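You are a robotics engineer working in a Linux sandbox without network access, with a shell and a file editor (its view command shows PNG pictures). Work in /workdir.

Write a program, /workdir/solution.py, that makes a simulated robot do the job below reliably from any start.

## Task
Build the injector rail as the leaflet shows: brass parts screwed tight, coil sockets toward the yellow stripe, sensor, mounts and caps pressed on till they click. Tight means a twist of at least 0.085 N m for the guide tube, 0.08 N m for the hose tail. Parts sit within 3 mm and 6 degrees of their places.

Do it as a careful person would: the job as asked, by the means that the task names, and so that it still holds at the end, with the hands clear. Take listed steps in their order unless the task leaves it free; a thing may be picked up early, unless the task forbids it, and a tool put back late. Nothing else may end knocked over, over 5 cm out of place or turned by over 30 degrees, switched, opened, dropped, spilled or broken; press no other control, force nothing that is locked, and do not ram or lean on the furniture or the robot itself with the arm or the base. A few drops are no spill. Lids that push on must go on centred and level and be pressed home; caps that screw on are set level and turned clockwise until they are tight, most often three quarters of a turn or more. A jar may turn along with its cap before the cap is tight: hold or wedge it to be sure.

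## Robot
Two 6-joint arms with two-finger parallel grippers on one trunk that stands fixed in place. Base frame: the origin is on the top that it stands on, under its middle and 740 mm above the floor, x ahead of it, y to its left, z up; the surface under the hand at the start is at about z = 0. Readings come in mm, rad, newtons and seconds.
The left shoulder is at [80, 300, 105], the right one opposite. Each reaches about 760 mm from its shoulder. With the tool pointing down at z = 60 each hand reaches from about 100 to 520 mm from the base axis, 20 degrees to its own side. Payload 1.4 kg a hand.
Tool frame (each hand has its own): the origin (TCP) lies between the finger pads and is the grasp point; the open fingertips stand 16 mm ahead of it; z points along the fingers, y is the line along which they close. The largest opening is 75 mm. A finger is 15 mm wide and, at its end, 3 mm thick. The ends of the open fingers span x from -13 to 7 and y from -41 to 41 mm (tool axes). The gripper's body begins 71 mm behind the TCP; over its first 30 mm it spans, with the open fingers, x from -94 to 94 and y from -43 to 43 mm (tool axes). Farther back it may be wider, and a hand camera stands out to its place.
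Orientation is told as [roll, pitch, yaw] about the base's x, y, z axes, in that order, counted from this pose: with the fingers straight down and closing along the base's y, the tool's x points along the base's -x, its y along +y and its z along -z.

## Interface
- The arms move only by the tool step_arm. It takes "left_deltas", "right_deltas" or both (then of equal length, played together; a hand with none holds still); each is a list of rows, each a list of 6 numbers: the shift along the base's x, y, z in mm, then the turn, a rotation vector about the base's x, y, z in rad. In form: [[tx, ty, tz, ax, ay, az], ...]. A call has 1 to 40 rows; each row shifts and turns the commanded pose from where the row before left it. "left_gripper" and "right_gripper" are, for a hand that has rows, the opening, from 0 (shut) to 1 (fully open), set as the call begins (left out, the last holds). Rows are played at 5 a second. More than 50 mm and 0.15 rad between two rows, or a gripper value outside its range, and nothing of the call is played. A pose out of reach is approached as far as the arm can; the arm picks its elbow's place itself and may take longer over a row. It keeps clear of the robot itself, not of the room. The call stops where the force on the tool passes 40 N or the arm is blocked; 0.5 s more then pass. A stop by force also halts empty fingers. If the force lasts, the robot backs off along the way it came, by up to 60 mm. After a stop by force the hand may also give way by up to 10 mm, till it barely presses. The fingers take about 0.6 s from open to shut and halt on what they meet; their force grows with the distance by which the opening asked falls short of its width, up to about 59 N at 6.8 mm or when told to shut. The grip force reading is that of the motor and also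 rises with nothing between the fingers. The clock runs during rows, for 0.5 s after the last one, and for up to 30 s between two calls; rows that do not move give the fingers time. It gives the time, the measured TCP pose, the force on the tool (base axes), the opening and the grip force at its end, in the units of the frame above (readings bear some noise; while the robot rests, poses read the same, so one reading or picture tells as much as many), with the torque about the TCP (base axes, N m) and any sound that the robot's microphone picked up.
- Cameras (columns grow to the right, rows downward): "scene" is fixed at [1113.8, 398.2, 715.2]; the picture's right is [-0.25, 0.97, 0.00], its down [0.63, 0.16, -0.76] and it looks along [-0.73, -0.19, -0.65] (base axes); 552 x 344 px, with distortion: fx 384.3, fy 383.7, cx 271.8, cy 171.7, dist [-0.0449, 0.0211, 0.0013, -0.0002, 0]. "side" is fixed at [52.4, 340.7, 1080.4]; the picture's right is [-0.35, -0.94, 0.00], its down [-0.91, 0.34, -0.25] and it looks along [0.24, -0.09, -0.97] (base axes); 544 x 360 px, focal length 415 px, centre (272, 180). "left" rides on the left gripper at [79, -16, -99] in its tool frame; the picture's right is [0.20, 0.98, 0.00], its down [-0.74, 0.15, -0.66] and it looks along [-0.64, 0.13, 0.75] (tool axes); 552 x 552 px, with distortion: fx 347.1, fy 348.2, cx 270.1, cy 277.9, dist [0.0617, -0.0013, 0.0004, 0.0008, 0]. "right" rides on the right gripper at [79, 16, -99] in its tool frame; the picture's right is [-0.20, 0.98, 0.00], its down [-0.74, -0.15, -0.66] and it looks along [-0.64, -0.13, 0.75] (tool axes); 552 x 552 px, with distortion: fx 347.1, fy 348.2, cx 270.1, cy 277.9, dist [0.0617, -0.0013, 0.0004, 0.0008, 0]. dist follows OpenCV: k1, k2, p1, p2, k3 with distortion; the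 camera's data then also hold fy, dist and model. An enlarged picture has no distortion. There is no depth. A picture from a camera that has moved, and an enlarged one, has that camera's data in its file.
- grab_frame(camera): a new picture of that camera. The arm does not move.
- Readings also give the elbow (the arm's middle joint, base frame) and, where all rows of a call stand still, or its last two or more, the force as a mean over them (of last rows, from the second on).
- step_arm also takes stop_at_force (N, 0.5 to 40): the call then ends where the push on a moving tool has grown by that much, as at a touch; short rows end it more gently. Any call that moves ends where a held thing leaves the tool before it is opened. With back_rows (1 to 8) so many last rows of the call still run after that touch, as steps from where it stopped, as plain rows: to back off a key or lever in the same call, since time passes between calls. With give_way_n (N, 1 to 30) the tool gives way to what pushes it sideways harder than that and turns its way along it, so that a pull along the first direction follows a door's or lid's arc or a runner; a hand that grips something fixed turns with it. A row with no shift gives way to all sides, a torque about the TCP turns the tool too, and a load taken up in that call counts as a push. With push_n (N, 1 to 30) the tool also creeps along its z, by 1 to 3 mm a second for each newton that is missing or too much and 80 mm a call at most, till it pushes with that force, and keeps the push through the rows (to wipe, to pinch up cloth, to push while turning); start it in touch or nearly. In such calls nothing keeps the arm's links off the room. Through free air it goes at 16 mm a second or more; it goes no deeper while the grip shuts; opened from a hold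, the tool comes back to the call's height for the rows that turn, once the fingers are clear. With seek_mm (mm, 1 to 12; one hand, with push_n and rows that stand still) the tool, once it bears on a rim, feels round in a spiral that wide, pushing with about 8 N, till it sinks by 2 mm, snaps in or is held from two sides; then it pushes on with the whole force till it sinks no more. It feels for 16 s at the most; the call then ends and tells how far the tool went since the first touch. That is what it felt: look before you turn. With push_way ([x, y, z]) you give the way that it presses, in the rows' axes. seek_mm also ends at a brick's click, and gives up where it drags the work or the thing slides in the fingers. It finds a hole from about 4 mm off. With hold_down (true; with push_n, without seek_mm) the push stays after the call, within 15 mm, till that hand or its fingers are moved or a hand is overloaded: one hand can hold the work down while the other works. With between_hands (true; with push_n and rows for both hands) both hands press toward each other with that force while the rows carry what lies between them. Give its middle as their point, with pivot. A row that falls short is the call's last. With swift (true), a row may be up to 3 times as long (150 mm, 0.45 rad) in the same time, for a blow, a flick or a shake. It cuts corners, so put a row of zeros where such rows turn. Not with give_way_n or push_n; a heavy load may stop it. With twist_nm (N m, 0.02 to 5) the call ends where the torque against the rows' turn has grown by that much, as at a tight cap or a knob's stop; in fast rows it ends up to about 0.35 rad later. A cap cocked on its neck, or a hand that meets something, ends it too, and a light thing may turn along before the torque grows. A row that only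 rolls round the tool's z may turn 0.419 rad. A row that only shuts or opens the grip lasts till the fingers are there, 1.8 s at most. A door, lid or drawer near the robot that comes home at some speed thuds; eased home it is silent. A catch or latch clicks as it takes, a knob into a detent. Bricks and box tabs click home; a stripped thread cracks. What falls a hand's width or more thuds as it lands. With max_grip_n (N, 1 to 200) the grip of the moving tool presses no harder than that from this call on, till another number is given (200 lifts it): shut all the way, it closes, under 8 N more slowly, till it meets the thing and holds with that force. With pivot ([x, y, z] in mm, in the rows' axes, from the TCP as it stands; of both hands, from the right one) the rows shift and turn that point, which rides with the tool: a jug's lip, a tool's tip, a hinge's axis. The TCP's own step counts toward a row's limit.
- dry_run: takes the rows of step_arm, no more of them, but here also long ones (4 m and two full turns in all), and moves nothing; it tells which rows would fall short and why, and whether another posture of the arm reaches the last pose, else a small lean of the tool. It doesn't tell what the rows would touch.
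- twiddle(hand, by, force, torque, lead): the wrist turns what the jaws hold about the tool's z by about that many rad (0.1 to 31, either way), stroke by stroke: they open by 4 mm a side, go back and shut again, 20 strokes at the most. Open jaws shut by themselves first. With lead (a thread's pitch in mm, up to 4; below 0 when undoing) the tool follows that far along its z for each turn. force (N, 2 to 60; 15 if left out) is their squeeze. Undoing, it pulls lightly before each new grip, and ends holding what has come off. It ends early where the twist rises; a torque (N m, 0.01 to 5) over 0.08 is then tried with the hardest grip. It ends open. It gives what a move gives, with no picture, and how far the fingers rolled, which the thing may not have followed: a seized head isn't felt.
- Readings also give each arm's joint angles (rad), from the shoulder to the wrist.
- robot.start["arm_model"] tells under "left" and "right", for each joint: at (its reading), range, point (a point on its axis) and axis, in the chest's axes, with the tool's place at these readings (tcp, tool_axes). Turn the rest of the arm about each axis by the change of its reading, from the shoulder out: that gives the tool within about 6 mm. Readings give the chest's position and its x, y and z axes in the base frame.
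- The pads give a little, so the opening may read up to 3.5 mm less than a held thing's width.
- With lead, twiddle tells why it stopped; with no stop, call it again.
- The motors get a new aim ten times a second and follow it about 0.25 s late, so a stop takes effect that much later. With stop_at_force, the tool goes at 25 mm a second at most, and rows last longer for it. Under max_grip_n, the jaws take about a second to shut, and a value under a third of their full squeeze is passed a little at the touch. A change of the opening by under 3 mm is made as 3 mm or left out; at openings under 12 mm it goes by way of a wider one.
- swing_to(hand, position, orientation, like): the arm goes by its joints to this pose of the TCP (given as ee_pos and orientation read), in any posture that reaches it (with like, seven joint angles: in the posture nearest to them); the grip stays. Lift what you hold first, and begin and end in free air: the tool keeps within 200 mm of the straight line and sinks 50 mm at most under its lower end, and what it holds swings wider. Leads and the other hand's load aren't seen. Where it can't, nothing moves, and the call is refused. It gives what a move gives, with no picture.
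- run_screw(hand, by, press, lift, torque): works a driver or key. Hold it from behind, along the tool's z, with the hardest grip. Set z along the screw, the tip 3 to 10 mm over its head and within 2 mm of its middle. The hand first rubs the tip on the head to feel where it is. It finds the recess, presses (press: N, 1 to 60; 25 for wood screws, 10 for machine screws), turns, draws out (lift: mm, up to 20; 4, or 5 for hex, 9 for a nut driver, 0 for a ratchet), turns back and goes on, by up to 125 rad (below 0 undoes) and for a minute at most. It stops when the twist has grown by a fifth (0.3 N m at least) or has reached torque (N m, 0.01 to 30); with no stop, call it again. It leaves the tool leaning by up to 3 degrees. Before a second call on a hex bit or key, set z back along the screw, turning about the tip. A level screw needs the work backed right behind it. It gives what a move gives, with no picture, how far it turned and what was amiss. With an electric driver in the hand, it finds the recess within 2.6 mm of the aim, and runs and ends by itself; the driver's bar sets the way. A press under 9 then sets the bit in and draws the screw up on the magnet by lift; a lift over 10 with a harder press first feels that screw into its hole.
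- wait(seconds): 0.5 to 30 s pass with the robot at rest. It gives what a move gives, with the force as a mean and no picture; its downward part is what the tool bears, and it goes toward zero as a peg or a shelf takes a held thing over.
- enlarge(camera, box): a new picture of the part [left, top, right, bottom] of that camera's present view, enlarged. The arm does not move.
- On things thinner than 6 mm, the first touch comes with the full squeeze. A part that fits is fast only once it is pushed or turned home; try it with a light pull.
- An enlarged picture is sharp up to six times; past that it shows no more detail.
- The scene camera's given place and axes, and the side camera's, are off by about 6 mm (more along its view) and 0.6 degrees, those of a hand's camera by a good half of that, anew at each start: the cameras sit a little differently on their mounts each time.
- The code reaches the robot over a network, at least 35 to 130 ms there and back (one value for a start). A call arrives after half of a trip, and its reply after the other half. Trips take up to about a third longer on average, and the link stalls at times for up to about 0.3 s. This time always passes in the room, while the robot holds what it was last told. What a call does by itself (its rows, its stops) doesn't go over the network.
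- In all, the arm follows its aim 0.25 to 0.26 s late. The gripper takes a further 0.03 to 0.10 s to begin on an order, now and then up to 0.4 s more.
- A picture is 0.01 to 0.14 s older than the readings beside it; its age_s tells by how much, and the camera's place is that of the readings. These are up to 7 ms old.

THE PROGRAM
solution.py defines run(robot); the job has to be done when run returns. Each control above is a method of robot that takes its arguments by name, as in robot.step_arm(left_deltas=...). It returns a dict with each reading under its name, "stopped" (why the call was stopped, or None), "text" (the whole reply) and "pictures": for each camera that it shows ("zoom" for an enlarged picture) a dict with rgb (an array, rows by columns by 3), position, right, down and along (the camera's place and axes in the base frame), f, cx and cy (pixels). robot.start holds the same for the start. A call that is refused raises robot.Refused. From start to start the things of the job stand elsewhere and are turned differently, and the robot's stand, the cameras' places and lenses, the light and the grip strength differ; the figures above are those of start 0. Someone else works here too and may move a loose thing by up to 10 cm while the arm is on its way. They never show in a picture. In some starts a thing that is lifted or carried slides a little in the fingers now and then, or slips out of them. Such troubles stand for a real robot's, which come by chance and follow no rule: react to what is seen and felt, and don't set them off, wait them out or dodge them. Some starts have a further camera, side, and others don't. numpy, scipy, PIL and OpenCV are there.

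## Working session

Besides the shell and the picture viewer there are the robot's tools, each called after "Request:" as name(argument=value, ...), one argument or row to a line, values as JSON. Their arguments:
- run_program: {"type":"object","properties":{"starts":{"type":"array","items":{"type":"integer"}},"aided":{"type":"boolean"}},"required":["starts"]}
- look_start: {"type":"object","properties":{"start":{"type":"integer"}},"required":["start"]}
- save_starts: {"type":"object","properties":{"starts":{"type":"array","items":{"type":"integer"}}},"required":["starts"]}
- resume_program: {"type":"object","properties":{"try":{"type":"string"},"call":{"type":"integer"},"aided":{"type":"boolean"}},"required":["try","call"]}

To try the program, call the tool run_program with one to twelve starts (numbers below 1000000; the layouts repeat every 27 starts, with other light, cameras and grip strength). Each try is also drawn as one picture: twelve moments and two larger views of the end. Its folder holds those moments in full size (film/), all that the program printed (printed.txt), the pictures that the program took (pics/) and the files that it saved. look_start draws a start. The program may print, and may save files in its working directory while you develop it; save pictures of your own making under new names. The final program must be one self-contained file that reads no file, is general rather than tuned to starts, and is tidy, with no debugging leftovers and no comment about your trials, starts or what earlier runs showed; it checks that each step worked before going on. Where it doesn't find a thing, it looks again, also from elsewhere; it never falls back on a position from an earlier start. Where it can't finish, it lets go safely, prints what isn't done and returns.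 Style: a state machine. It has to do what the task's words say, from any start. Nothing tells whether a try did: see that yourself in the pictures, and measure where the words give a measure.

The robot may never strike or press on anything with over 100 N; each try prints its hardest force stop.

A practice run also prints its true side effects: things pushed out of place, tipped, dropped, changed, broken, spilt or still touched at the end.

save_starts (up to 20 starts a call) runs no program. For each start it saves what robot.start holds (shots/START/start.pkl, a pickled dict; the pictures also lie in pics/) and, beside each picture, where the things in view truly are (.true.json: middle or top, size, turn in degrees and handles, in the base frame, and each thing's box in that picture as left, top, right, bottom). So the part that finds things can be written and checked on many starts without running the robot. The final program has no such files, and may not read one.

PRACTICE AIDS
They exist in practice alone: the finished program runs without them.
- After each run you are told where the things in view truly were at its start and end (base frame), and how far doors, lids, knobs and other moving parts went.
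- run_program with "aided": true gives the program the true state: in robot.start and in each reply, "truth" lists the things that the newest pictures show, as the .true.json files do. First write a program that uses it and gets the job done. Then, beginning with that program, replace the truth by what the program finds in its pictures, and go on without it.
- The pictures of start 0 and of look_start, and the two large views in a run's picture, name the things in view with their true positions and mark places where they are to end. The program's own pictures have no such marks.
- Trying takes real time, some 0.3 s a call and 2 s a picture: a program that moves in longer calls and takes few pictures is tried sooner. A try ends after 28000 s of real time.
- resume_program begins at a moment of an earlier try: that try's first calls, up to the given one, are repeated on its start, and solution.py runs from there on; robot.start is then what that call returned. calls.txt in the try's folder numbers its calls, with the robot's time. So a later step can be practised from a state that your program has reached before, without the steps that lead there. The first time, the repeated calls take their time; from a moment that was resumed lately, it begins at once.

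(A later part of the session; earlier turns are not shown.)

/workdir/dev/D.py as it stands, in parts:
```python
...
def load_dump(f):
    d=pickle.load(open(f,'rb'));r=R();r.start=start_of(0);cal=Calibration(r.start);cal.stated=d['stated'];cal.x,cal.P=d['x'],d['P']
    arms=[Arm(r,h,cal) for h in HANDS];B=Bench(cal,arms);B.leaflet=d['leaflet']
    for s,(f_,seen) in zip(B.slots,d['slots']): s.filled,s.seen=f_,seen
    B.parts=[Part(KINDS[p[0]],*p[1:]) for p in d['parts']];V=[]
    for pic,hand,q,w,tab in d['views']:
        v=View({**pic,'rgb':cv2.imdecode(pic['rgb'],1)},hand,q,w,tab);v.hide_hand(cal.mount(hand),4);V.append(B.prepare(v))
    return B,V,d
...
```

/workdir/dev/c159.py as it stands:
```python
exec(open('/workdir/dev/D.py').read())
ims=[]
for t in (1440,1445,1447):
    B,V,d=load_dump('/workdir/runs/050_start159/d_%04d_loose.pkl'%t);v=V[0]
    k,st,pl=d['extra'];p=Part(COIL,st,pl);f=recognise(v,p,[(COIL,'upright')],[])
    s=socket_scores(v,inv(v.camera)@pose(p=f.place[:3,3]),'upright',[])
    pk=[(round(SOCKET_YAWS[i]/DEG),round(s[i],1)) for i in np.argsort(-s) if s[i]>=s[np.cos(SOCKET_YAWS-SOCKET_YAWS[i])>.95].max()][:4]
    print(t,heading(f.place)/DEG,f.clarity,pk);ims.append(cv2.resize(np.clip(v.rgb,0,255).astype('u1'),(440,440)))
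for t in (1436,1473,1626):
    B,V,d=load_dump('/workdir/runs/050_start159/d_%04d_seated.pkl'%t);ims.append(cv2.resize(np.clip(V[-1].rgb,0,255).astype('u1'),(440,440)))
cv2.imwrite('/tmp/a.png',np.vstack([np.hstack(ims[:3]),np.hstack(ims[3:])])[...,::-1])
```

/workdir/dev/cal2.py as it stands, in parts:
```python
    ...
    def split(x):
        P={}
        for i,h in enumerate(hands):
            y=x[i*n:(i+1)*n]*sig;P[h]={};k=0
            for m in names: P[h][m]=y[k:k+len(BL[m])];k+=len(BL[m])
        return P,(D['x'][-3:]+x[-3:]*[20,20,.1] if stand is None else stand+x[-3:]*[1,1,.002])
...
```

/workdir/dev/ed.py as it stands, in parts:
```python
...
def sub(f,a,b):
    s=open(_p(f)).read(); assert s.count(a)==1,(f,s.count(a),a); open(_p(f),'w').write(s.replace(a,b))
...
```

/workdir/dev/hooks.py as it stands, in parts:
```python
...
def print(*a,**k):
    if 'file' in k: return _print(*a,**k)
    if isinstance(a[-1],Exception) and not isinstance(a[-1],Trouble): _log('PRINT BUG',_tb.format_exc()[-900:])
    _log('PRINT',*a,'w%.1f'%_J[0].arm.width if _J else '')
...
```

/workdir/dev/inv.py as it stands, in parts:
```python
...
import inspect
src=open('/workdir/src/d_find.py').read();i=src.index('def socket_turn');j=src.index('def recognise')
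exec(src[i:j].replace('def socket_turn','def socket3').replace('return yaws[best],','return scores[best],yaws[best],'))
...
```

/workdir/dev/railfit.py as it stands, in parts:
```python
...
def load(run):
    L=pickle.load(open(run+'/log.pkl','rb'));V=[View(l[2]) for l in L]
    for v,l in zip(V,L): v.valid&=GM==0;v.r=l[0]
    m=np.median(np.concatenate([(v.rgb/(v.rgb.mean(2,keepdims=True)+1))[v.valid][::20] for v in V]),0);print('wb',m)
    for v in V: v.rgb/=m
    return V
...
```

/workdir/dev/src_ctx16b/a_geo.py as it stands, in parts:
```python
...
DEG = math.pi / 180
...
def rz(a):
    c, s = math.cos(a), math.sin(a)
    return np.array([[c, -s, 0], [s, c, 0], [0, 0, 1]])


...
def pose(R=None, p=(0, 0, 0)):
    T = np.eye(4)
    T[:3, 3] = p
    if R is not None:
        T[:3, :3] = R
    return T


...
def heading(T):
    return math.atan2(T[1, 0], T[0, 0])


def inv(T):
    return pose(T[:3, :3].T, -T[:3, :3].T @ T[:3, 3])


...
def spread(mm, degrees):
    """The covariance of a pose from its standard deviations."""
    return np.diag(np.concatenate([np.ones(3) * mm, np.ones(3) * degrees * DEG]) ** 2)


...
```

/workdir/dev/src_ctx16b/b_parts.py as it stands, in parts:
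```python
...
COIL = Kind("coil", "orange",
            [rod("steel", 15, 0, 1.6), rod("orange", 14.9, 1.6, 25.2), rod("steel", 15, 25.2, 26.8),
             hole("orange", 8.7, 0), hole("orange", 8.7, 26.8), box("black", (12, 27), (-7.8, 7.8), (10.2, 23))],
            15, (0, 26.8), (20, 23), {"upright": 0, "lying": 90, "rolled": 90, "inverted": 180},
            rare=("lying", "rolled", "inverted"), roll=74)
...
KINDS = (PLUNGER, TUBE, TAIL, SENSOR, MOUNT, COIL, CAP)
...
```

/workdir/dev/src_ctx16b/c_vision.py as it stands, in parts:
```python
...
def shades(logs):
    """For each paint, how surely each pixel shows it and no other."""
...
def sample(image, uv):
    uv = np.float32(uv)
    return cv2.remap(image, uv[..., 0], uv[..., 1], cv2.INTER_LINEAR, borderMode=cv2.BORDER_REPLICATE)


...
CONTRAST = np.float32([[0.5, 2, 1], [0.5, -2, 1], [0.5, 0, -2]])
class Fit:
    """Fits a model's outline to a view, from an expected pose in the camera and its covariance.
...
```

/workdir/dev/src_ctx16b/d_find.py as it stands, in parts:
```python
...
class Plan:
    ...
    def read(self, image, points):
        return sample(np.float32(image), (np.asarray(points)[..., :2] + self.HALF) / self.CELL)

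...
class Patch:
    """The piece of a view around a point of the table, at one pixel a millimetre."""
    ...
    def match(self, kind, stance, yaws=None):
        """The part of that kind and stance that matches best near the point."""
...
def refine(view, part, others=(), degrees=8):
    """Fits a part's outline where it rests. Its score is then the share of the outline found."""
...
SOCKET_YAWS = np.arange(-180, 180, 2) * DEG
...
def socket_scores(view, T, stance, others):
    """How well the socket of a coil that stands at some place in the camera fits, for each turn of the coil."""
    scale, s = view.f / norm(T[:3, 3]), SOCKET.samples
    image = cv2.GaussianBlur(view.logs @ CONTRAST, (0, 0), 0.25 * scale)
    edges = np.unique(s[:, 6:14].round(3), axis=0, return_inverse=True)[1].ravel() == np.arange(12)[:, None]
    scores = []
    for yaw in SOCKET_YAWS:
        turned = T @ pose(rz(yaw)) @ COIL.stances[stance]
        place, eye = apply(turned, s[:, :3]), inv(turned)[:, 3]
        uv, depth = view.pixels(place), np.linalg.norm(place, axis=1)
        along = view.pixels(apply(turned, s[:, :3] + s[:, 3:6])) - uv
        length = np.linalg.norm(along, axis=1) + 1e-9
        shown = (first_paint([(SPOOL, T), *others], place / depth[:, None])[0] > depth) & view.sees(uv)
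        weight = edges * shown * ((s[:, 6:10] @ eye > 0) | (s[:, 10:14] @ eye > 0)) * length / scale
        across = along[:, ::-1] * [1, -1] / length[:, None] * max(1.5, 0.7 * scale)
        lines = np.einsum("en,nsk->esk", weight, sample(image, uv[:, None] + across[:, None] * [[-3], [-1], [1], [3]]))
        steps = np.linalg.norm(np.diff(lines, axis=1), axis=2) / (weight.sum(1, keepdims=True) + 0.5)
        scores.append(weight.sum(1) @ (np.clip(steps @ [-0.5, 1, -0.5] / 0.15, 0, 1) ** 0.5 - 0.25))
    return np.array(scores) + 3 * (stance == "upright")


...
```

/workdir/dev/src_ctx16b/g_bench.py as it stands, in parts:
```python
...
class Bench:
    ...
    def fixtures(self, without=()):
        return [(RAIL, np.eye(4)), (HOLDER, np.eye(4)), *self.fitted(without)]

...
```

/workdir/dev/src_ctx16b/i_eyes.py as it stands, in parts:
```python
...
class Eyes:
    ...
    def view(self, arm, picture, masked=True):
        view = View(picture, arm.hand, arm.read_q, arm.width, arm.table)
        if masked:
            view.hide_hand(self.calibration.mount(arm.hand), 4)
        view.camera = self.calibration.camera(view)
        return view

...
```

```bash
cd /workdir && python - <<'E'
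exec(open('dev/ed.py').read())
sub('d_find.py',"""    image = cv2.GaussianBlur(view.logs @ CONTRAST, (0, 0), 0.25 * scale)
""","""    image, orange = cv2.GaussianBlur(view.logs @ CONTRAST, (0, 0), 0.25 * scale), shades(view.logs)["orange"]
""")
sub('d_find.py',"""        lines = np.einsum("en,nsk->esk", weight, sample(image, uv[:, None] + across[:, None] * [[-3], [-1], [1], [3]]))
""","""        sides = uv[:, None] + across[:, None] * [[-3], [-1], [1], [3]]
        lines = np.einsum("en,nsk->esk", weight, sample(image, sides))
""")
sub('d_find.py',"""        scores.append(weight.sum(1) @ (np.clip(steps @ [-0.5, 1, -0.5] / 0.15, 0, 1) ** 0.5 - 0.25))
""","""        on_spool = weight.sum(0) @ sample(np.float32(orange), sides).min(1)
        scores.append(weight.sum(1) @ (np.clip(steps @ [-0.5, 1, -0.5] / 0.15, 0, 1) ** 0.5 - 0.25) - 0.75 * on_spool)
""")
E
cat > dev/sock.py <<'E'
exec(open('/workdir/dev/D.py').read())
cv2.setNumThreads(1)
mode=sys.argv[1];out=[];t0=time.time()
for f in sorted(g for r in sys.argv[2:] for g in glob.glob('/workdir/runs/%s*/d_*_%s.pkl'%(r,mode))):
    if int(f.split('/')[-1][2:6])<1100: continue
    d=pickle.load(open(f,'rb'))
    if mode=='loose':
        if KINDS[d['extra'][0]] is not COIL or d['extra'][1]!='upright': continue
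        B,V,d=load_dump(f);v=V[0];others=[(m,inv(v.camera)@T) for m,T in B.fixtures()]
        r=refine(v,Patch(v,d['extra'][2][:3,3],18).match(COIL,'upright',[heading(d['extra'][2])]),others)
        if r.score<.5: continue
        s=socket_scores(v,inv(v.camera)@pose(d['extra'][2][:3,:3],r.place[:3,3]),'upright',others)
    else:
        if not 12<=d['extra'][0]<16 or d['extra'][1] is None: continue
        B,V,d=load_dump(f);v=V[-1];slot=B.slots[d['extra'][0]]
        things=[(m,inv(v.camera)@T) for m,T in B.fixtures([slot])]
        fit=max((Fit(v,COIL.model,inv(v.camera)@d['extra'][1],spread(k,2),k*1.5*v.f/150,things) for k in (1,3)),key=lambda f:f.support)
        cam=d['extra'][1]@inv(fit.pose);things=[(m,inv(cam)@T) for m,T in B.fixtures([slot])]
        s=socket_scores(v,fit.pose@pose(rz(heading(slot.pose)-heading(d['extra'][1]))),'upright',things)
    i=s.argmax();cl=s[i]-s[np.cos(SOCKET_YAWS-SOCKET_YAWS[i])<math.cos(.3)].max()
    out.append((round(SOCKET_YAWS[i]/DEG),cl))
    if abs(out[-1][0])>25 or cl<4: print(f[14:],out[-1][0],'%.1f %.1f'%(s[i],cl),flush=True)
    if time.time()-t0>170: break
a=np.array(out);print(mode,len(a),np.percentile(a[:,1],[0,2,5,25,50]),time.time()-t0)
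E
python dev/c159.py; (OMP_NUM_THREADS=1 python dev/sock.py loose 050 > /tmp/l.txt 2>&1 & OMP_NUM_THREADS=1 python dev/sock.py seated 050 > /tmp/s.txt 2>&1; wait); cat /tmp/l.txt /tmp/s.txt
```

```text
1440 23.444042736621814 15.290443727476802 [(24, np.float64(39.9)), (50, np.float64(13.4)), (74, np.float64(-1.3)), (-90, np.float64(-2.0))]
1445 23.50165227189378 6.795563766994212 [(24, np.float64(22.0)), (96, np.float64(-0.2)), (-64, np.float64(-4.7)), (-36, np.float64(-5.0))]
1447 24.547779302048884 7.606670819907205 [(24, np.float64(20.5)), (96, np.float64(0.9)), (-54, np.float64(-5.4)), (-158, np.float64(-8.7))]
050_start159/d_1447_loose.pkl -178 22.2 7.8
050_start164/d_1591_loose.pkl 148 12.5 5.2
050_start164/d_1614_loose.pkl 160 30.1 14.4
050_start166/d_1643_loose.pkl -54 34.9 20.7
050_start166/d_1694_loose.pkl -70 39.7 13.1
050_start166/d_1723_loose.pkl -26 25.1 15.5
050_start166/d_1819_loose.pkl -70 33.5 8.8
050_start166/d_1824_loose.pkl -26 22.8 8.6
050_start166/d_1864_loose.pkl -68 28.6 5.1
050_start166/d_1893_loose.pkl -26 21.8 10.7
050_start166/d_1896_loose.pkl -26 21.2 9.6
050_start166/d_1934_loose.pkl -146 37.0 25.9
050_start171/d_1503_loose.pkl -2 8.1 0.2
loose 117 [ 0.24  5.13  7.56 19.72 30.9 ] 33.436686754226685
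050_start159/d_1473_seated.pkl 92 22.0 1.7
050_start159/d_1626_seated.pkl 178 39.6 7.4
050_start159/d_1638_seated.pkl 176 26.1 6.0
050_start159/d_1648_seated.pkl -72 27.1 0.4
050_start159/d_1658_seated.pkl 62 27.1 10.2
050_start159/d_1672_seated.pkl 156 31.1 13.9
050_start159/d_1685_seated.pkl 158 28.6 9.8
050_start159/d_1700_seated.pkl 148 22.2 5.1
050_start159/d_1709_seated.pkl 64 29.3 9.7
050_start159/d_1719_seated.pkl 64 23.3 4.7
050_start164/d_1479_seated.pkl 14 52.8 2.2
050_start166/d_2020_seated.pkl 20 31.7 2.6
seated 95 [ 0.37  2.1   4.98 22.52 34.36] 44.97066617012024
```

```bash
cd /workdir && ls && wc -l src/*.py && diff -r src dev/src_ctx16b | head -80
```

```text
dev
log.txt
pics
runs
shots
solution.py
src
start0
   183 src/a_geo.py
   100 src/b_models.py
    81 src/b_parts.py
   232 src/c_vision.py
   192 src/d_calib.py
   323 src/d_find.py
   181 src/e_room.py
   177 src/f_arm.py
   180 src/g_bench.py
   380 src/h_plan.py
   163 src/i_eyes.py
   586 src/j_job.py
  2778 total
diff -r src/d_find.py dev/src_ctx16b/d_find.py
258c258
<     image, orange = cv2.GaussianBlur(view.logs @ CONTRAST, (0, 0), 0.25 * scale), shades(view.logs)["orange"]
---
>     image = cv2.GaussianBlur(view.logs @ CONTRAST, (0, 0), 0.25 * scale)
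270,271c270
<         sides = uv[:, None] + across[:, None] * [[-3], [-1], [1], [3]]
<         lines = np.einsum("en,nsk->esk", weight, sample(image, sides))
---
>         lines = np.einsum("en,nsk->esk", weight, sample(image, uv[:, None] + across[:, None] * [[-3], [-1], [1], [3]]))
273,274c272
<         on_spool = weight.sum(0) @ sample(np.float32(orange), sides).min(1)
<         scores.append(weight.sum(1) @ (np.clip(steps @ [-0.5, 1, -0.5] / 0.15, 0, 1) ** 0.5 - 0.25) - 0.75 * on_spool)
---
>         scores.append(weight.sum(1) @ (np.clip(steps @ [-0.5, 1, -0.5] / 0.15, 0, 1) ** 0.5 - 0.25))
```

```bash
cd /workdir && cat src/j_job.py
```

```text
# ------------------------------------------------------------------- the job

MOST_EFFORT = 120
THREAD = 8 * math.pi
TIGHT_TWIST = 0.1
PROOF_TURN = 30 * DEG
PRESS_FORCES = (10, 16, 21, 26, 31, 34)
LEANS = np.array([0, 10, 20, 28, 36, 44]) * DEG


def widest_sweep(yaws):
    """The first yaw and the span of the longest unbroken run in some yaws that go clockwise in steps of 5 degrees."""
    runs = itertools.groupby(enumerate(yaws), lambda pair: round(pair[1] / 5 / DEG + pair[0]) % 72)
    run = max((list(run) for _, run in runs), key=len)
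    return run[0][1], (len(run) - 1) * 5 * DEG


class Job:
    """The state machine. Each state is a method that returns the next state."""

    def __init__(self, robot):
        self.robot, self.calibration = robot, Calibration(robot.start)
        self.arms = [Arm(robot, hand, self.calibration) for hand in HANDS]
        self.bench = Bench(self.calibration, self.arms)
        self.eyes = Eyes(self.bench)
        self.slot = self.part = self.planner = self.move = self.nudge = None
        self.held = self.aimed = self.taken_at = self.hover = None
        self.offset, self.slant, self.reviewed, self.mishaps = np.eye(4), pose(DOWN), False, []

    def run(self):
        state = self.start
        while state:
            try:
                state = state()
            except Exception as trouble:
                print("Trouble:", trouble)
                state = {self.put_back: self.back_off, self.back_off: self.get_bearings, self.finish: None}.get(
                    state, self.put_back)

    # Helpers

    def use(self, arm):
        for other in self.arms:
            if other is not arm and not other.parked:
                self.eyes.travel(other, park_posture(other.hand))
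                other.parked = True
        self.arm = arm or self.arm
        return arm

    def spend(self, effort):
        """Counts the work on the present slot, so that it can't go on for ever."""
        self.slot.effort += effort
        if self.slot.effort > MOST_EFFORT:
            raise Trouble("too many attempts at the " + self.slot.kind.name)

    def wake(self, arm):
        """Gets an arm ready that has not worked yet, and takes in what it sees."""
        arm.awake, bench, first = True, self.bench, not self.calibration.x.any()
        views = self.eyes.survey(self.use(arm))
        if first and not find_rail(views, self.calibration):
            arm.follow([arm.q, park_posture(arm.hand)])
            arm.parked = True
            return
        if first:
            bench.find_leaflet(views)
        else:
            for view in sorted(views, key=lambda view: -rail_marks_shown(view, self.calibration)):
                sight_rail(view, self.calibration)
        views += self.eyes.calibrate(arm)
        if first or bench.leaflet is None:
            bench.find_leaflet(views)
        if first or arm.calibrated:
            bench.update([bench.prepare(view) for view in views])

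    def inspect(self, point):
        """Looks at a place from near by, with the arm that suits best. Gives whether that could be done."""
        for arm in sorted(self.arms, key=lambda arm: norm(arm.shoulder - point) - 200 * (arm is self.arm)):
            if arm.calibrated and self.eyes.go_to_see(self.use(arm), point, self.slot.viewpoints):
                self.bench.update([self.eyes.look(arm)[0]])
                return True
        return False

    def has_lead(self):
        return any(part.kind is self.slot.kind and part.score > 0.42 and part.setbacks < 2 for part in self.bench.parts)

    def clicked(self):
        return any(arm.snapped for arm in self.arms)

    def carry(self, T):
        self.eyes.travel(self.arm, self.arm.solve(T, 0), load=load_balls(self.part.kind, self.held))
        self.must_hold()

    def must_hold(self):
        if abs(self.arm.width + 1 - grip_width(self.part.kind, self.move.grasp.held)) > 4:
            raise Trouble("the %s is not held as it should be" % self.part.kind.name)

    def measure_hold(self, view=None):
        """Looks at how the part sits in the fingers. Gives how far that is from the plan, in mm and degrees."""
        held = self.eyes.held_part(self.arm, self.part.kind, self.held, view)
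        self.held = self.held if held is None else held
        return norm((self.held - self.move.held)[:3, 3]), angle(self.held[:3, 2], self.move.held[:3, 2]) / DEG

    def tool_for(self, height=0.0):
        """The tool's pose that brings the held part to some height over its target."""
        spin = 0 if self.part.kind is COIL else heading(inv(self.held) @ self.move.held)
        return inv(self.offset) @ shift(z=height) @ self.move.target @ inv(self.held @ pose(rz(spin)))

    def foot(self):
        return (self.offset @ self.arm.pose @ self.held)[:3, 3]

    def sink(self):
        """Lowers the held part with a light push for as long as it goes down. Gives the height of its foot."""
        height = self.foot()[2]
        for count in range(7):
            self.arm.push(3, rows=7)
            self.must_hold()
            before, height = height, self.foot()[2]
            if height < self.slot.rest or count and before - height < 0.6:
                break
        return height

    def correct_offset(self, others=()):
        """Looks at the rail, to learn what error the calibration has left in this posture. Gives the view."""
        view, rail = self.eyes.look(self.arm, others)
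        if rail is not None:
            self.offset = inv(rail.pose) @ inv(view.camera)
        return view

    def over(self, yaw, z):
        """The pose of a tool that stands over the slot at some height, and then leans about its fingers."""
        return pose(rz(yaw), apply(inv(self.offset), (*self.slot.pose[:2, 3], z))) @ self.slant

    def postures_over(self, arm, z, width):
        """The yaws at which a tool can stand over the slot, as {yaw: posture}, clockwise in order."""
        space = Space(arm, self.bench.blocks(arm, [self.slot]), width)
        free = []
        for yaw in np.arange(0, 360, 5) * DEG:
            q, above = arm.solve(self.over(yaw, z), 0.1), arm.solve(self.over(yaw, z + 30), 0.02)
            if (q is not None and above is not None and above[2] > STRAIGHT_ELBOW and space.room(q) > 0.5
                    and not self.bench.is_barred(self.over(yaw, z))):
                free.append((yaw, q))
        return dict(sorted(free, key=lambda pair: -pair[1][5]))

    def free_yaws(self, z, width, merit=bool):
        """Chooses the arm for the part in the slot, and the least lean whose yaws merit a 1. Gives the postures."""
        options, reach, self.offset = [], shift(z=-PAD if width else -16), np.eye(4)
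        arms = sorted((arm for arm in self.arms if arm.calibrated),
                      key=lambda arm: (self.slot.worked_by.count(arm) // 2, arm is not self.arm))
        for lean, arm in itertools.product(LEANS, arms):
            self.slant = reach @ pose(ry(-lean) @ DOWN) @ reach
            postures = self.postures_over(arm, z, width)
            if postures:
                options.append((-merit(list(postures)), arm, self.slant, postures))
                if options[-1][0] <= -1:
                    break
        if not options:
            raise Trouble("no room over the " + self.slot.kind.name)
        _, arm, self.slant, postures = cheapest(options)
        self.slot.worked_by.append(self.use(arm))
        return postures

    def permits(self, arm, T, out=np.eye(4)):
        """Whether the robot lets an arm into a pose and out of it by some shift. If not, the pose is barred."""
        postures = [arm.solve(T, 0), arm.solve(out @ T, 0)]
        if all(q is not None and (guard_room(q, arm.hand) >= 60 or arm.is_allowed(q)) for q in postures):
            return True
        self.bench.barred_poses.append(T)
        return False

    def come_down(self, yaw, z, width):
        arm = self.arm
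        if not self.permits(arm, self.over(yaw, z), shift(z=30)):
            raise Trouble("the arm may not go over the " + self.slot.kind.name)
        self.eyes.travel(arm, arm.solve(self.over(yaw, z + 30), 0), width)
        arm.settle(self.over(yaw, z + 30), 2.0, tries=2)
        self.correct_offset()
        arm.slide(self.over(yaw, z + 22), 8)
        arm.slide(self.over(yaw, z), 8)
        if arm.settle(self.over(yaw, z), 1.0, tries=3) > 3 and arm.settle(self.over(yaw, z), 1.5, tries=4) > 5:
            raise Trouble("the hand didn't get to the " + self.slot.kind.name)

    def arc(self, first, last, z):
        yaws = np.linspace(first, last, math.ceil(abs(last - first) / 0.135) + 2)[1:]
        return [self.arm.aim_at(self.over(yaw, z)) for yaw in yaws]

    def stroke(self, first, sweep, z, width, pushing=False, **options):
        """Grips the part in the slot, turns it clockwise, lets go and turns back. Gives the turn and any stop."""
        arm = self.arm
        arm.settle(self.over(first, z), 1.0, tries=3)
        arm.grip(0)
        if arm.width < 2 * self.slot.kind.radius - 5:
            raise Trouble("the fingers missed the " + self.slot.kind.name)
        aims = self.arc(first, first - sweep, z)
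        stopped = arm.push(2, aims, **options) if pushing else arm.play(aims, **options)
        turned = sweep / 2 + wrap(first - sweep / 2 - heading(arm.pose[:3, :3] @ DOWN))
        arm.grip(width)
        arm.play(self.arc(first - turned, first, z))
        return turned, stopped

    # States

    def start(self):
        for arm in self.arms:
            arm.follow([arm.q, np.array([arm.q[0], -0.2, 1.25, 1.45, 0, 0])], 0)
        self.arms[1].follow([self.arms[1].q, park_posture("right")])
        self.arms[1].parked = True
        return self.get_bearings

    def get_bearings(self):
        if any(arm.calibrated for arm in self.arms):
            return self.choose_slot
        asleep = [arm for arm in self.arms if not arm.awake]
        if not asleep:
            print("The rail was not found.")
            return self.finish
        self.wake(asleep[0])
        return self.get_bearings

    def choose_slot(self):
        self.slot = next((slot for slot in self.bench.slots if not slot.done), self.slot)
        if self.slot.done:
            return self.finish if self.reviewed else self.review
        if self.slot.effort > MOST_EFFORT:
            return self.finish
        return self.check if self.slot.filled else self.find

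    def find(self):
        while self.mishaps:
            self.inspect(self.mishaps.pop())
        parts = [part for part in self.bench.parts if part.kind is self.slot.kind and part.setbacks < 4]
        if not parts:
            return self.search
        self.spend(0.3)
        part = max(parts, key=lambda part: 3 * min(part.score, 0.5) - part.setbacks - norm(part.centre) / 2000)
        part.setbacks += 1
        if not self.inspect(part.centre):
            self.part = part
            return self.plan if part.score > 0.5 else self.find
        part = next((other for other in self.bench.parts if other.kind is part.kind and overlap(other, part)), part)
        self.part = self.eyes.loose_part(self.arm, part)
        if self.part is None:
            self.bench.dismissed.append(part)
            return self.find
        return self.find if part.kind is COIL and self.part.clarity < CLEAR and part.setbacks < 2 else self.plan

    def search(self):
        self.spend(5)
        bench, kind = self.bench, self.slot.kind
        bench.parts = [part for part in bench.parts if part.kind.paint != kind.paint]
        bench.fallen.add(kind)
        self.slot.searches += 1
        if self.slot.searches % 2 == 0:
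            return self.comb
        if self.slot.searches > 1:
            bench.dismissed = bench.dismissed[1::2]
        for arm in sorted(self.arms, key=lambda arm: arm is not self.arm):
            if not arm.awake:
                self.wake(arm)
            elif arm.calibrated:
                bench.update([bench.prepare(view) for view in self.eyes.survey(self.use(arm))])
            if self.has_lead() and self.slot.searches == 1:
                return self.find
        for part in in_holder(kind):
            bench.enter(part)
        return self.find

    def comb(self):
        spots = self.slot.unseen or self.bench.lookouts()
        while spots and not self.has_lead():
            spots.sort(key=lambda spot: -norm(spot - self.arm.pose[:3, 3]))
            self.inspect(spots.pop())
        self.slot.unseen = spots
        return self.find

    def plan(self):
        if self.part.kind is not self.slot.kind:
            return self.find
        self.spend(0.5)
        ready = [arm for arm in self.arms if arm.calibrated]
        groups = [ready] + [self.arms] * any(not arm.awake for arm in self.arms)
        for daring, group in itertools.product((False, True), groups):
            self.planner = Planner(self.bench, group, self.part, self.slot, daring)
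            self.move = self.planner.next_move()
            if self.move:
                return self.approach
        return self.reach_behind

    def reach_behind(self):
        self.spend(0.5)
        self.nudge = self.planner.nudge()
        if self.nudge is None:
            return self.make_way
        arm, T, way, _ = self.nudge
        self.part.setbacks = 0
        if not arm.awake:
            self.wake(arm)
            return self.find
        if not (self.permits(arm, T, shift(z=RAKE_HOVER)) and self.permits(arm, T, shift(*way))):
            return self.reach_behind
        self.eyes.travel(self.use(arm), arm.solve(shift(z=RAKE_HOVER) @ T, 0), 0)
        return self.draw_nearer

    def make_way(self):
        other = self.planner.hindrance()
        if other is None:
            for arm in self.arms:
                arm.leeway = min(arm.leeway + 3, 34)
            raise Trouble("no way to take the " + self.part.kind.name)
        self.part.setbacks = 0
        seen = self.eyes.loose_part(self.arm, other) if self.inspect(other.centre) else other
        if seen is None:
            self.bench.shadows.append(other)
            return self.find
        self.part, self.planner = seen, Planner(self.bench, self.planner.arms, seen, self.slot, True)
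        self.move = self.planner.move_aside()
        return self.approach if self.move else self.reach_behind

    def draw_nearer(self):
        self.spend(1)
        part, (arm, T, way, lack), correction = self.part, self.nudge, np.zeros(3)
        self.bench.failed_poses.append(T)
        hover, height = shift(z=RAKE_HOVER) @ T, apply(T, TIP)[2] - part.place[2, 3]
        for _ in range(5):
            arm.settle(stretched(arm, shift(*correction) @ hover, height), 2.0, TIP, 3)
            seen = displacement(self.eyes.zoom(arm, part.centre, 60), part)
            if seen is None:
                self.eyes.loose_part(arm, part)
                return self.find
            miss = (apply(hover, TIP) + seen + lack - apply(arm.pose, TIP))[:2]
            if norm(miss) < 2:
                break
            correction += 0.7 * (seen + lack - correction)
        if lack.any() and norm(miss) > 8:
            arm.leeway = norm(lack) - norm(miss) + 8
            return self.find
        arm.push(2, rows=18)
        arm.play(between(arm.command, shift(*way @ arm.base[:3, :3]) @ arm.command, 4, 1))
        for place in (part.place, shift(*way) @ part.place):
            self.bench.enter(Part(part.kind, part.stance, place, 0.45, GUESSED))
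        self.bench.fallen.add(part.kind)
        self.mishaps.append(part.centre + way / 4)
        arm.rise(PICK_HOVER)
        return self.find

    def approach(self):
        arm, grasp, part = self.move.arm, self.move.grasp, self.part
        if not arm.awake:
            self.wake(arm)
            part.setbacks = 0
            return self.find
        self.aimed, out = part.place @ grasp.tool, shift(z=PICK_HOVER)
        if not (self.permits(arm, self.aimed, out) and self.permits(arm, self.move.goal)):
            return self.plan
        self.eyes.travel(self.use(arm), arm.solve(out @ self.aimed, 0), self.move.opening)
        self.part = self.eyes.loose_part(arm, part)
        if self.part is None:
            self.bench.failed_poses.append(self.aimed)
            return self.find if self.inspect(part.centre) else self.search
        place = self.part.place if directed(part.kind, part.stance) else pose(part.place[:3, :3], self.part.place[:3, 3])
        if (self.part.stance != part.stance or abs(heading(inv(part.place) @ place)) > 20 * DEG
                or not self.planner.still_suits(self.move, place)):
            return self.plan
        self.aimed = self.taken_at = place @ grasp.tool
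        self.hover = out @ self.taken_at
        return self.pick

    def pick(self):
        arm, T = self.arm, self.taken_at
        near = T @ small(0.75 * gap(T, self.hover))
        arm.slide(near)
        arm.settle(near, 2.0, tries=2)
        arm.slide(T, 8)
        if arm.settle(T, 1.0, tries=3) > 3 and arm.settle(T, 1.5, tries=4) > 6:
            raise Trouble("the hand didn't get to the " + self.part.kind.name)
        self.held, self.offset = centred(self.part.kind, inv(arm.pose) @ self.part.pose), np.eye(4)
        arm.grip(0)
        self.bench.forget(self.part)
        self.must_hold()
        arm.slide(self.hover, 10)
        if arm.pose[2, 3] < T[2, 3] + 10:
            raise Trouble("what the fingers hold doesn't come loose")
        self.must_hold()
        self.measure_hold()
        return self.aim

    def aim(self):
        move = self.planner.amend(self.move, self.held)
        if move is None:
            raise Trouble("the %s sits badly in the fingers" % self.part.kind.name)
        self.move, self.aimed = move, move.goal
        return self.align if move.into else self.set_down

    def set_down(self):
        arm, move, self.offset = self.arm, self.move, np.eye(4)
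        self.carry(self.tool_for(PICK_HOVER))
        mm, degrees = self.measure_hold()
        if mm > 2.5 or degrees > 3:
            self.spend(1)
            return self.aim
        arm.slide(self.tool_for(6), 10)
        arm.slide(self.tool_for(), 3)
        arm.settle(self.tool_for(), 1.0, tries=2)
        arm.grip(release_width(self.part.kind, move))
        self.bench.enter(move.result)
        self.part, self.held, self.aimed = move.result, None, None
        arm.rise(PICK_HOVER)
        return self.plan

    def align(self):
        arm, slot, kind = self.arm, self.slot, self.slot.kind
        entry = slot.entry - slot.pose[2, 3]
        self.carry(self.tool_for(entry + 2 * SEAT_HOVER + 4))
        arm.slide(self.tool_for(entry + SEAT_HOVER), 6)
        for _ in range(4):
            self.must_hold()
            view = self.correct_offset([(kind.model, arm.pose @ self.held)])
            mm, degrees = self.measure_hold(None if kind is COIL else view)
            if mm > 5 or degrees > 6:
                self.spend(1)
                arm.rise(15)
                return self.aim
            miss = norm(self.foot()[:2] - slot.pose[:2, 3])
            arm.slide(self.tool_for(entry + SEAT_HOVER - 3), 4)
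            arm.settle(self.tool_for(entry + SEAT_HOVER - 3), 0.5, self.held[:3, 3], 5)
            if miss < 2.5:
                break
        self.must_hold()
        return self.insert

    def insert(self):
        arm, slot = self.arm, self.slot
        for each in self.arms:
            each.snapped = False
        if self.sink() > slot.rest + 1.3:
            found = arm.seek()
            high = self.sink() > slot.rest + 1.3 + slot.misses + 2 * (slot.fastening == "screw")
            astray = not found and norm(self.foot()[:2] - slot.pose[:2, 3]) > 4.5
            if (high or astray) and not arm.snapped:
                arm.rise(slot.entry + SEAT_HOVER - self.foot()[2])
                slot.misses += 1
                self.spend(4)
                if slot.misses % 4 == 0:
                    raise Trouble("the %s doesn't go in as it is held" % slot.kind.name)
                return self.align
        slot.filled, slot.fast, slot.seen = True, arm.snapped, shift(z=slot.rest - slot.pose[2, 3]) @ slot.pose
        return self.let_go

    def let_go(self):
        arm = self.arm
        arm.slide(arm.pose, 5)
        arm.grip(grip_width(self.slot.kind, self.held) + LET_GO)
        self.held = self.aimed = None
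        arm.rise(45)
        return self.check

    def check(self):
        slot = self.slot
        self.spend(1)
        seen = self.eyes.seated_part(self.arm, slot) if norm(self.arm.pose[:3, 3] - slot.pose[:3, 3]) < 120 else None
        for _ in range(2):
            if seen is None and self.inspect(slot.pose[:3, 3] + 10 * UP):
                seen = self.eyes.seated_part(self.arm, slot)
        if seen is None:
            slot.filled = False
            self.bench.fallen.add(slot.kind)
            for under in self.bench.slots:
                if (under.kind, slot.kind) == (PLUNGER, TUBE) and under.pose[1, 3] == slot.pose[1, 3]:
                    under.done = False
            raise Trouble("the %s is not in its place" % slot.kind.name)
        slot.seen, d = seen, gap(slot.pose, seen)
        if slot.fastening == "screw" and not (slot.fast and d[2] < 2):
            return self.screw
        if slot.fastening == "press" and not (slot.fast and d[2] < 3):
            return self.press
        if slot.kind is COIL and abs(d[5]) > 2.5 * DEG:
            return self.turn_coil
        slot.done = True
        return self.choose_slot

    def screw(self):
        slot, kind = self.slot, self.slot.kind
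        self.spend(5)
        width, z = 2 * kind.radius + 11, slot.pose[2, 3] + kind.grips[-1] + PAD + 3
        first, sweep = widest_sweep(list(self.free_yaws(z, width, lambda yaws: widest_sweep(yaws)[1] / 1.2)))
        left = THREAD + 0.3
        self.come_down(first, z, width)
        for count in range(math.ceil(THREAD / max(sweep, 1.0)) + 6):
            turned, stopped = self.stroke(first, min(sweep, left), z, width, count == 0, twist_nm=TIGHT_TWIST)
            left -= turned
            if stopped or left < 0.2:
                before = self.eyes.seated_part(self.arm, slot)
                self.stroke(first, PROOF_TURN, z, width)
                after = self.eyes.seated_part(self.arm, slot)
                slot.fast = (before is not None and after is not None
                             and abs(wrap(6 * (heading(after) - heading(before)))) < 6 * 12 * DEG)
                if slot.fast:
                    break
                left = max(left - PROOF_TURN, 1.6)
        self.arm.rise(40)
        return self.check

    def press(self):
        slot, kind = self.slot, self.slot.kind
        self.spend(5)
        gripping, slot.presses = slot.presses % 3 == 1, slot.presses + 1
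        width, z = (2 * kind.radius + 11, kind.grips[-1] + PAD) if gripping else (0, kind.length + 16 + 4)
        z += slot.seen[2, 3]
        postures, arm = self.free_yaws(z, width), self.arm
        yaw = min(postures, key=lambda yaw: 2 * abs(postures[yaw][5]) + abs(postures[yaw][5] - arm.q[5]))
        self.come_down(yaw, z, width)
        if gripping:
            arm.grip(0)
        else:
            arm.push(4, rows=4)
        q = arm.read_q
        for force in PRESS_FORCES:
            if self.clicked() or arm.bear_down(q, force):
                break
        slot.firm_presses += arm.reading[arm.hand + "_contact_force"][2] > 25
        slot.fast = self.clicked() or slot.firm_presses > 3
        arm.bear_down(q, 0)
        arm.grip(width)
        arm.rise(35)
        return self.check

    def turn_coil(self):
        slot = self.slot
        self.spend(3)
        width, z = 2 * COIL.radius + LET_GO, slot.seen[2, 3] + COIL.grips[-1] + PAD
        error = wrap(heading(slot.seen) - heading(slot.pose))
        postures = self.free_yaws(z, width, lambda yaws: np.abs(np.cos(np.array(yaws) - error)).max() + 0.1)
        yaw = min(postures, key=lambda yaw: abs(math.sin(yaw - error)) + 0.01 * abs(postures[yaw][5]))
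        self.come_down(yaw, z, width)
        self.arm.grip(0)
        error += wrap(yaw - heading(self.arm.pose[:3, :3] @ DOWN))
        self.arm.play(self.arc(yaw, yaw - error, z))
        self.arm.grip(width)
        self.arm.rise(45)
        return self.check

    def put_back(self):
        arm = self.arm
        if self.slot is not None:
            self.slot.effort += 2
        if self.aimed is not None:
            self.bench.failed_poses.append(self.aimed)
        if self.held is not None:
            self.bench.fallen.add(self.part.kind)
            if arm.width > 4:
                if norm((arm.pose - self.taken_at)[:3, 3]) > PICK_HOVER + 15:
                    arm.rise(20)
                    self.eyes.travel(arm, arm.solve(self.hover, 0), load=load_balls(self.part.kind, self.held))
                arm.slide(self.taken_at, 6)
        return self.back_off

    def back_off(self):
        arm = self.arm
        if self.held is not None:
            self.bench.enter(self.part)
            self.mishaps.append(arm.pose[:3, 3] * [1, 1, 0])
        self.held = self.aimed = None
        if arm.reading[arm.hand + "_gripper_force"] > 5 and arm.width > 4:
            arm.grip(min(arm.width + 12, FULL_WIDTH))
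        if self.hover is not None and norm((arm.pose - self.taken_at)[:3, 3]) < PICK_HOVER - 10:
            arm.slide(self.hover, 10)
        elif arm.pose[2, 3] < 130:
            arm.rise(35)
        return self.get_bearings

    def review(self):
        self.reviewed = True
        for slot in self.bench.slots:
            if slot.done and slot.kind is COIL:
                slot.done, slot.effort = False, MOST_EFFORT / 2
        return self.choose_slot

    def finish(self):
        for slot in self.bench.slots:
            if not slot.done:
                print("Not done: the %s at %+d mm along the rail" % (slot.kind.name, slot.pose[1, 3]))
        self.use(None)


def run(robot):
    Job(robot).run()
```

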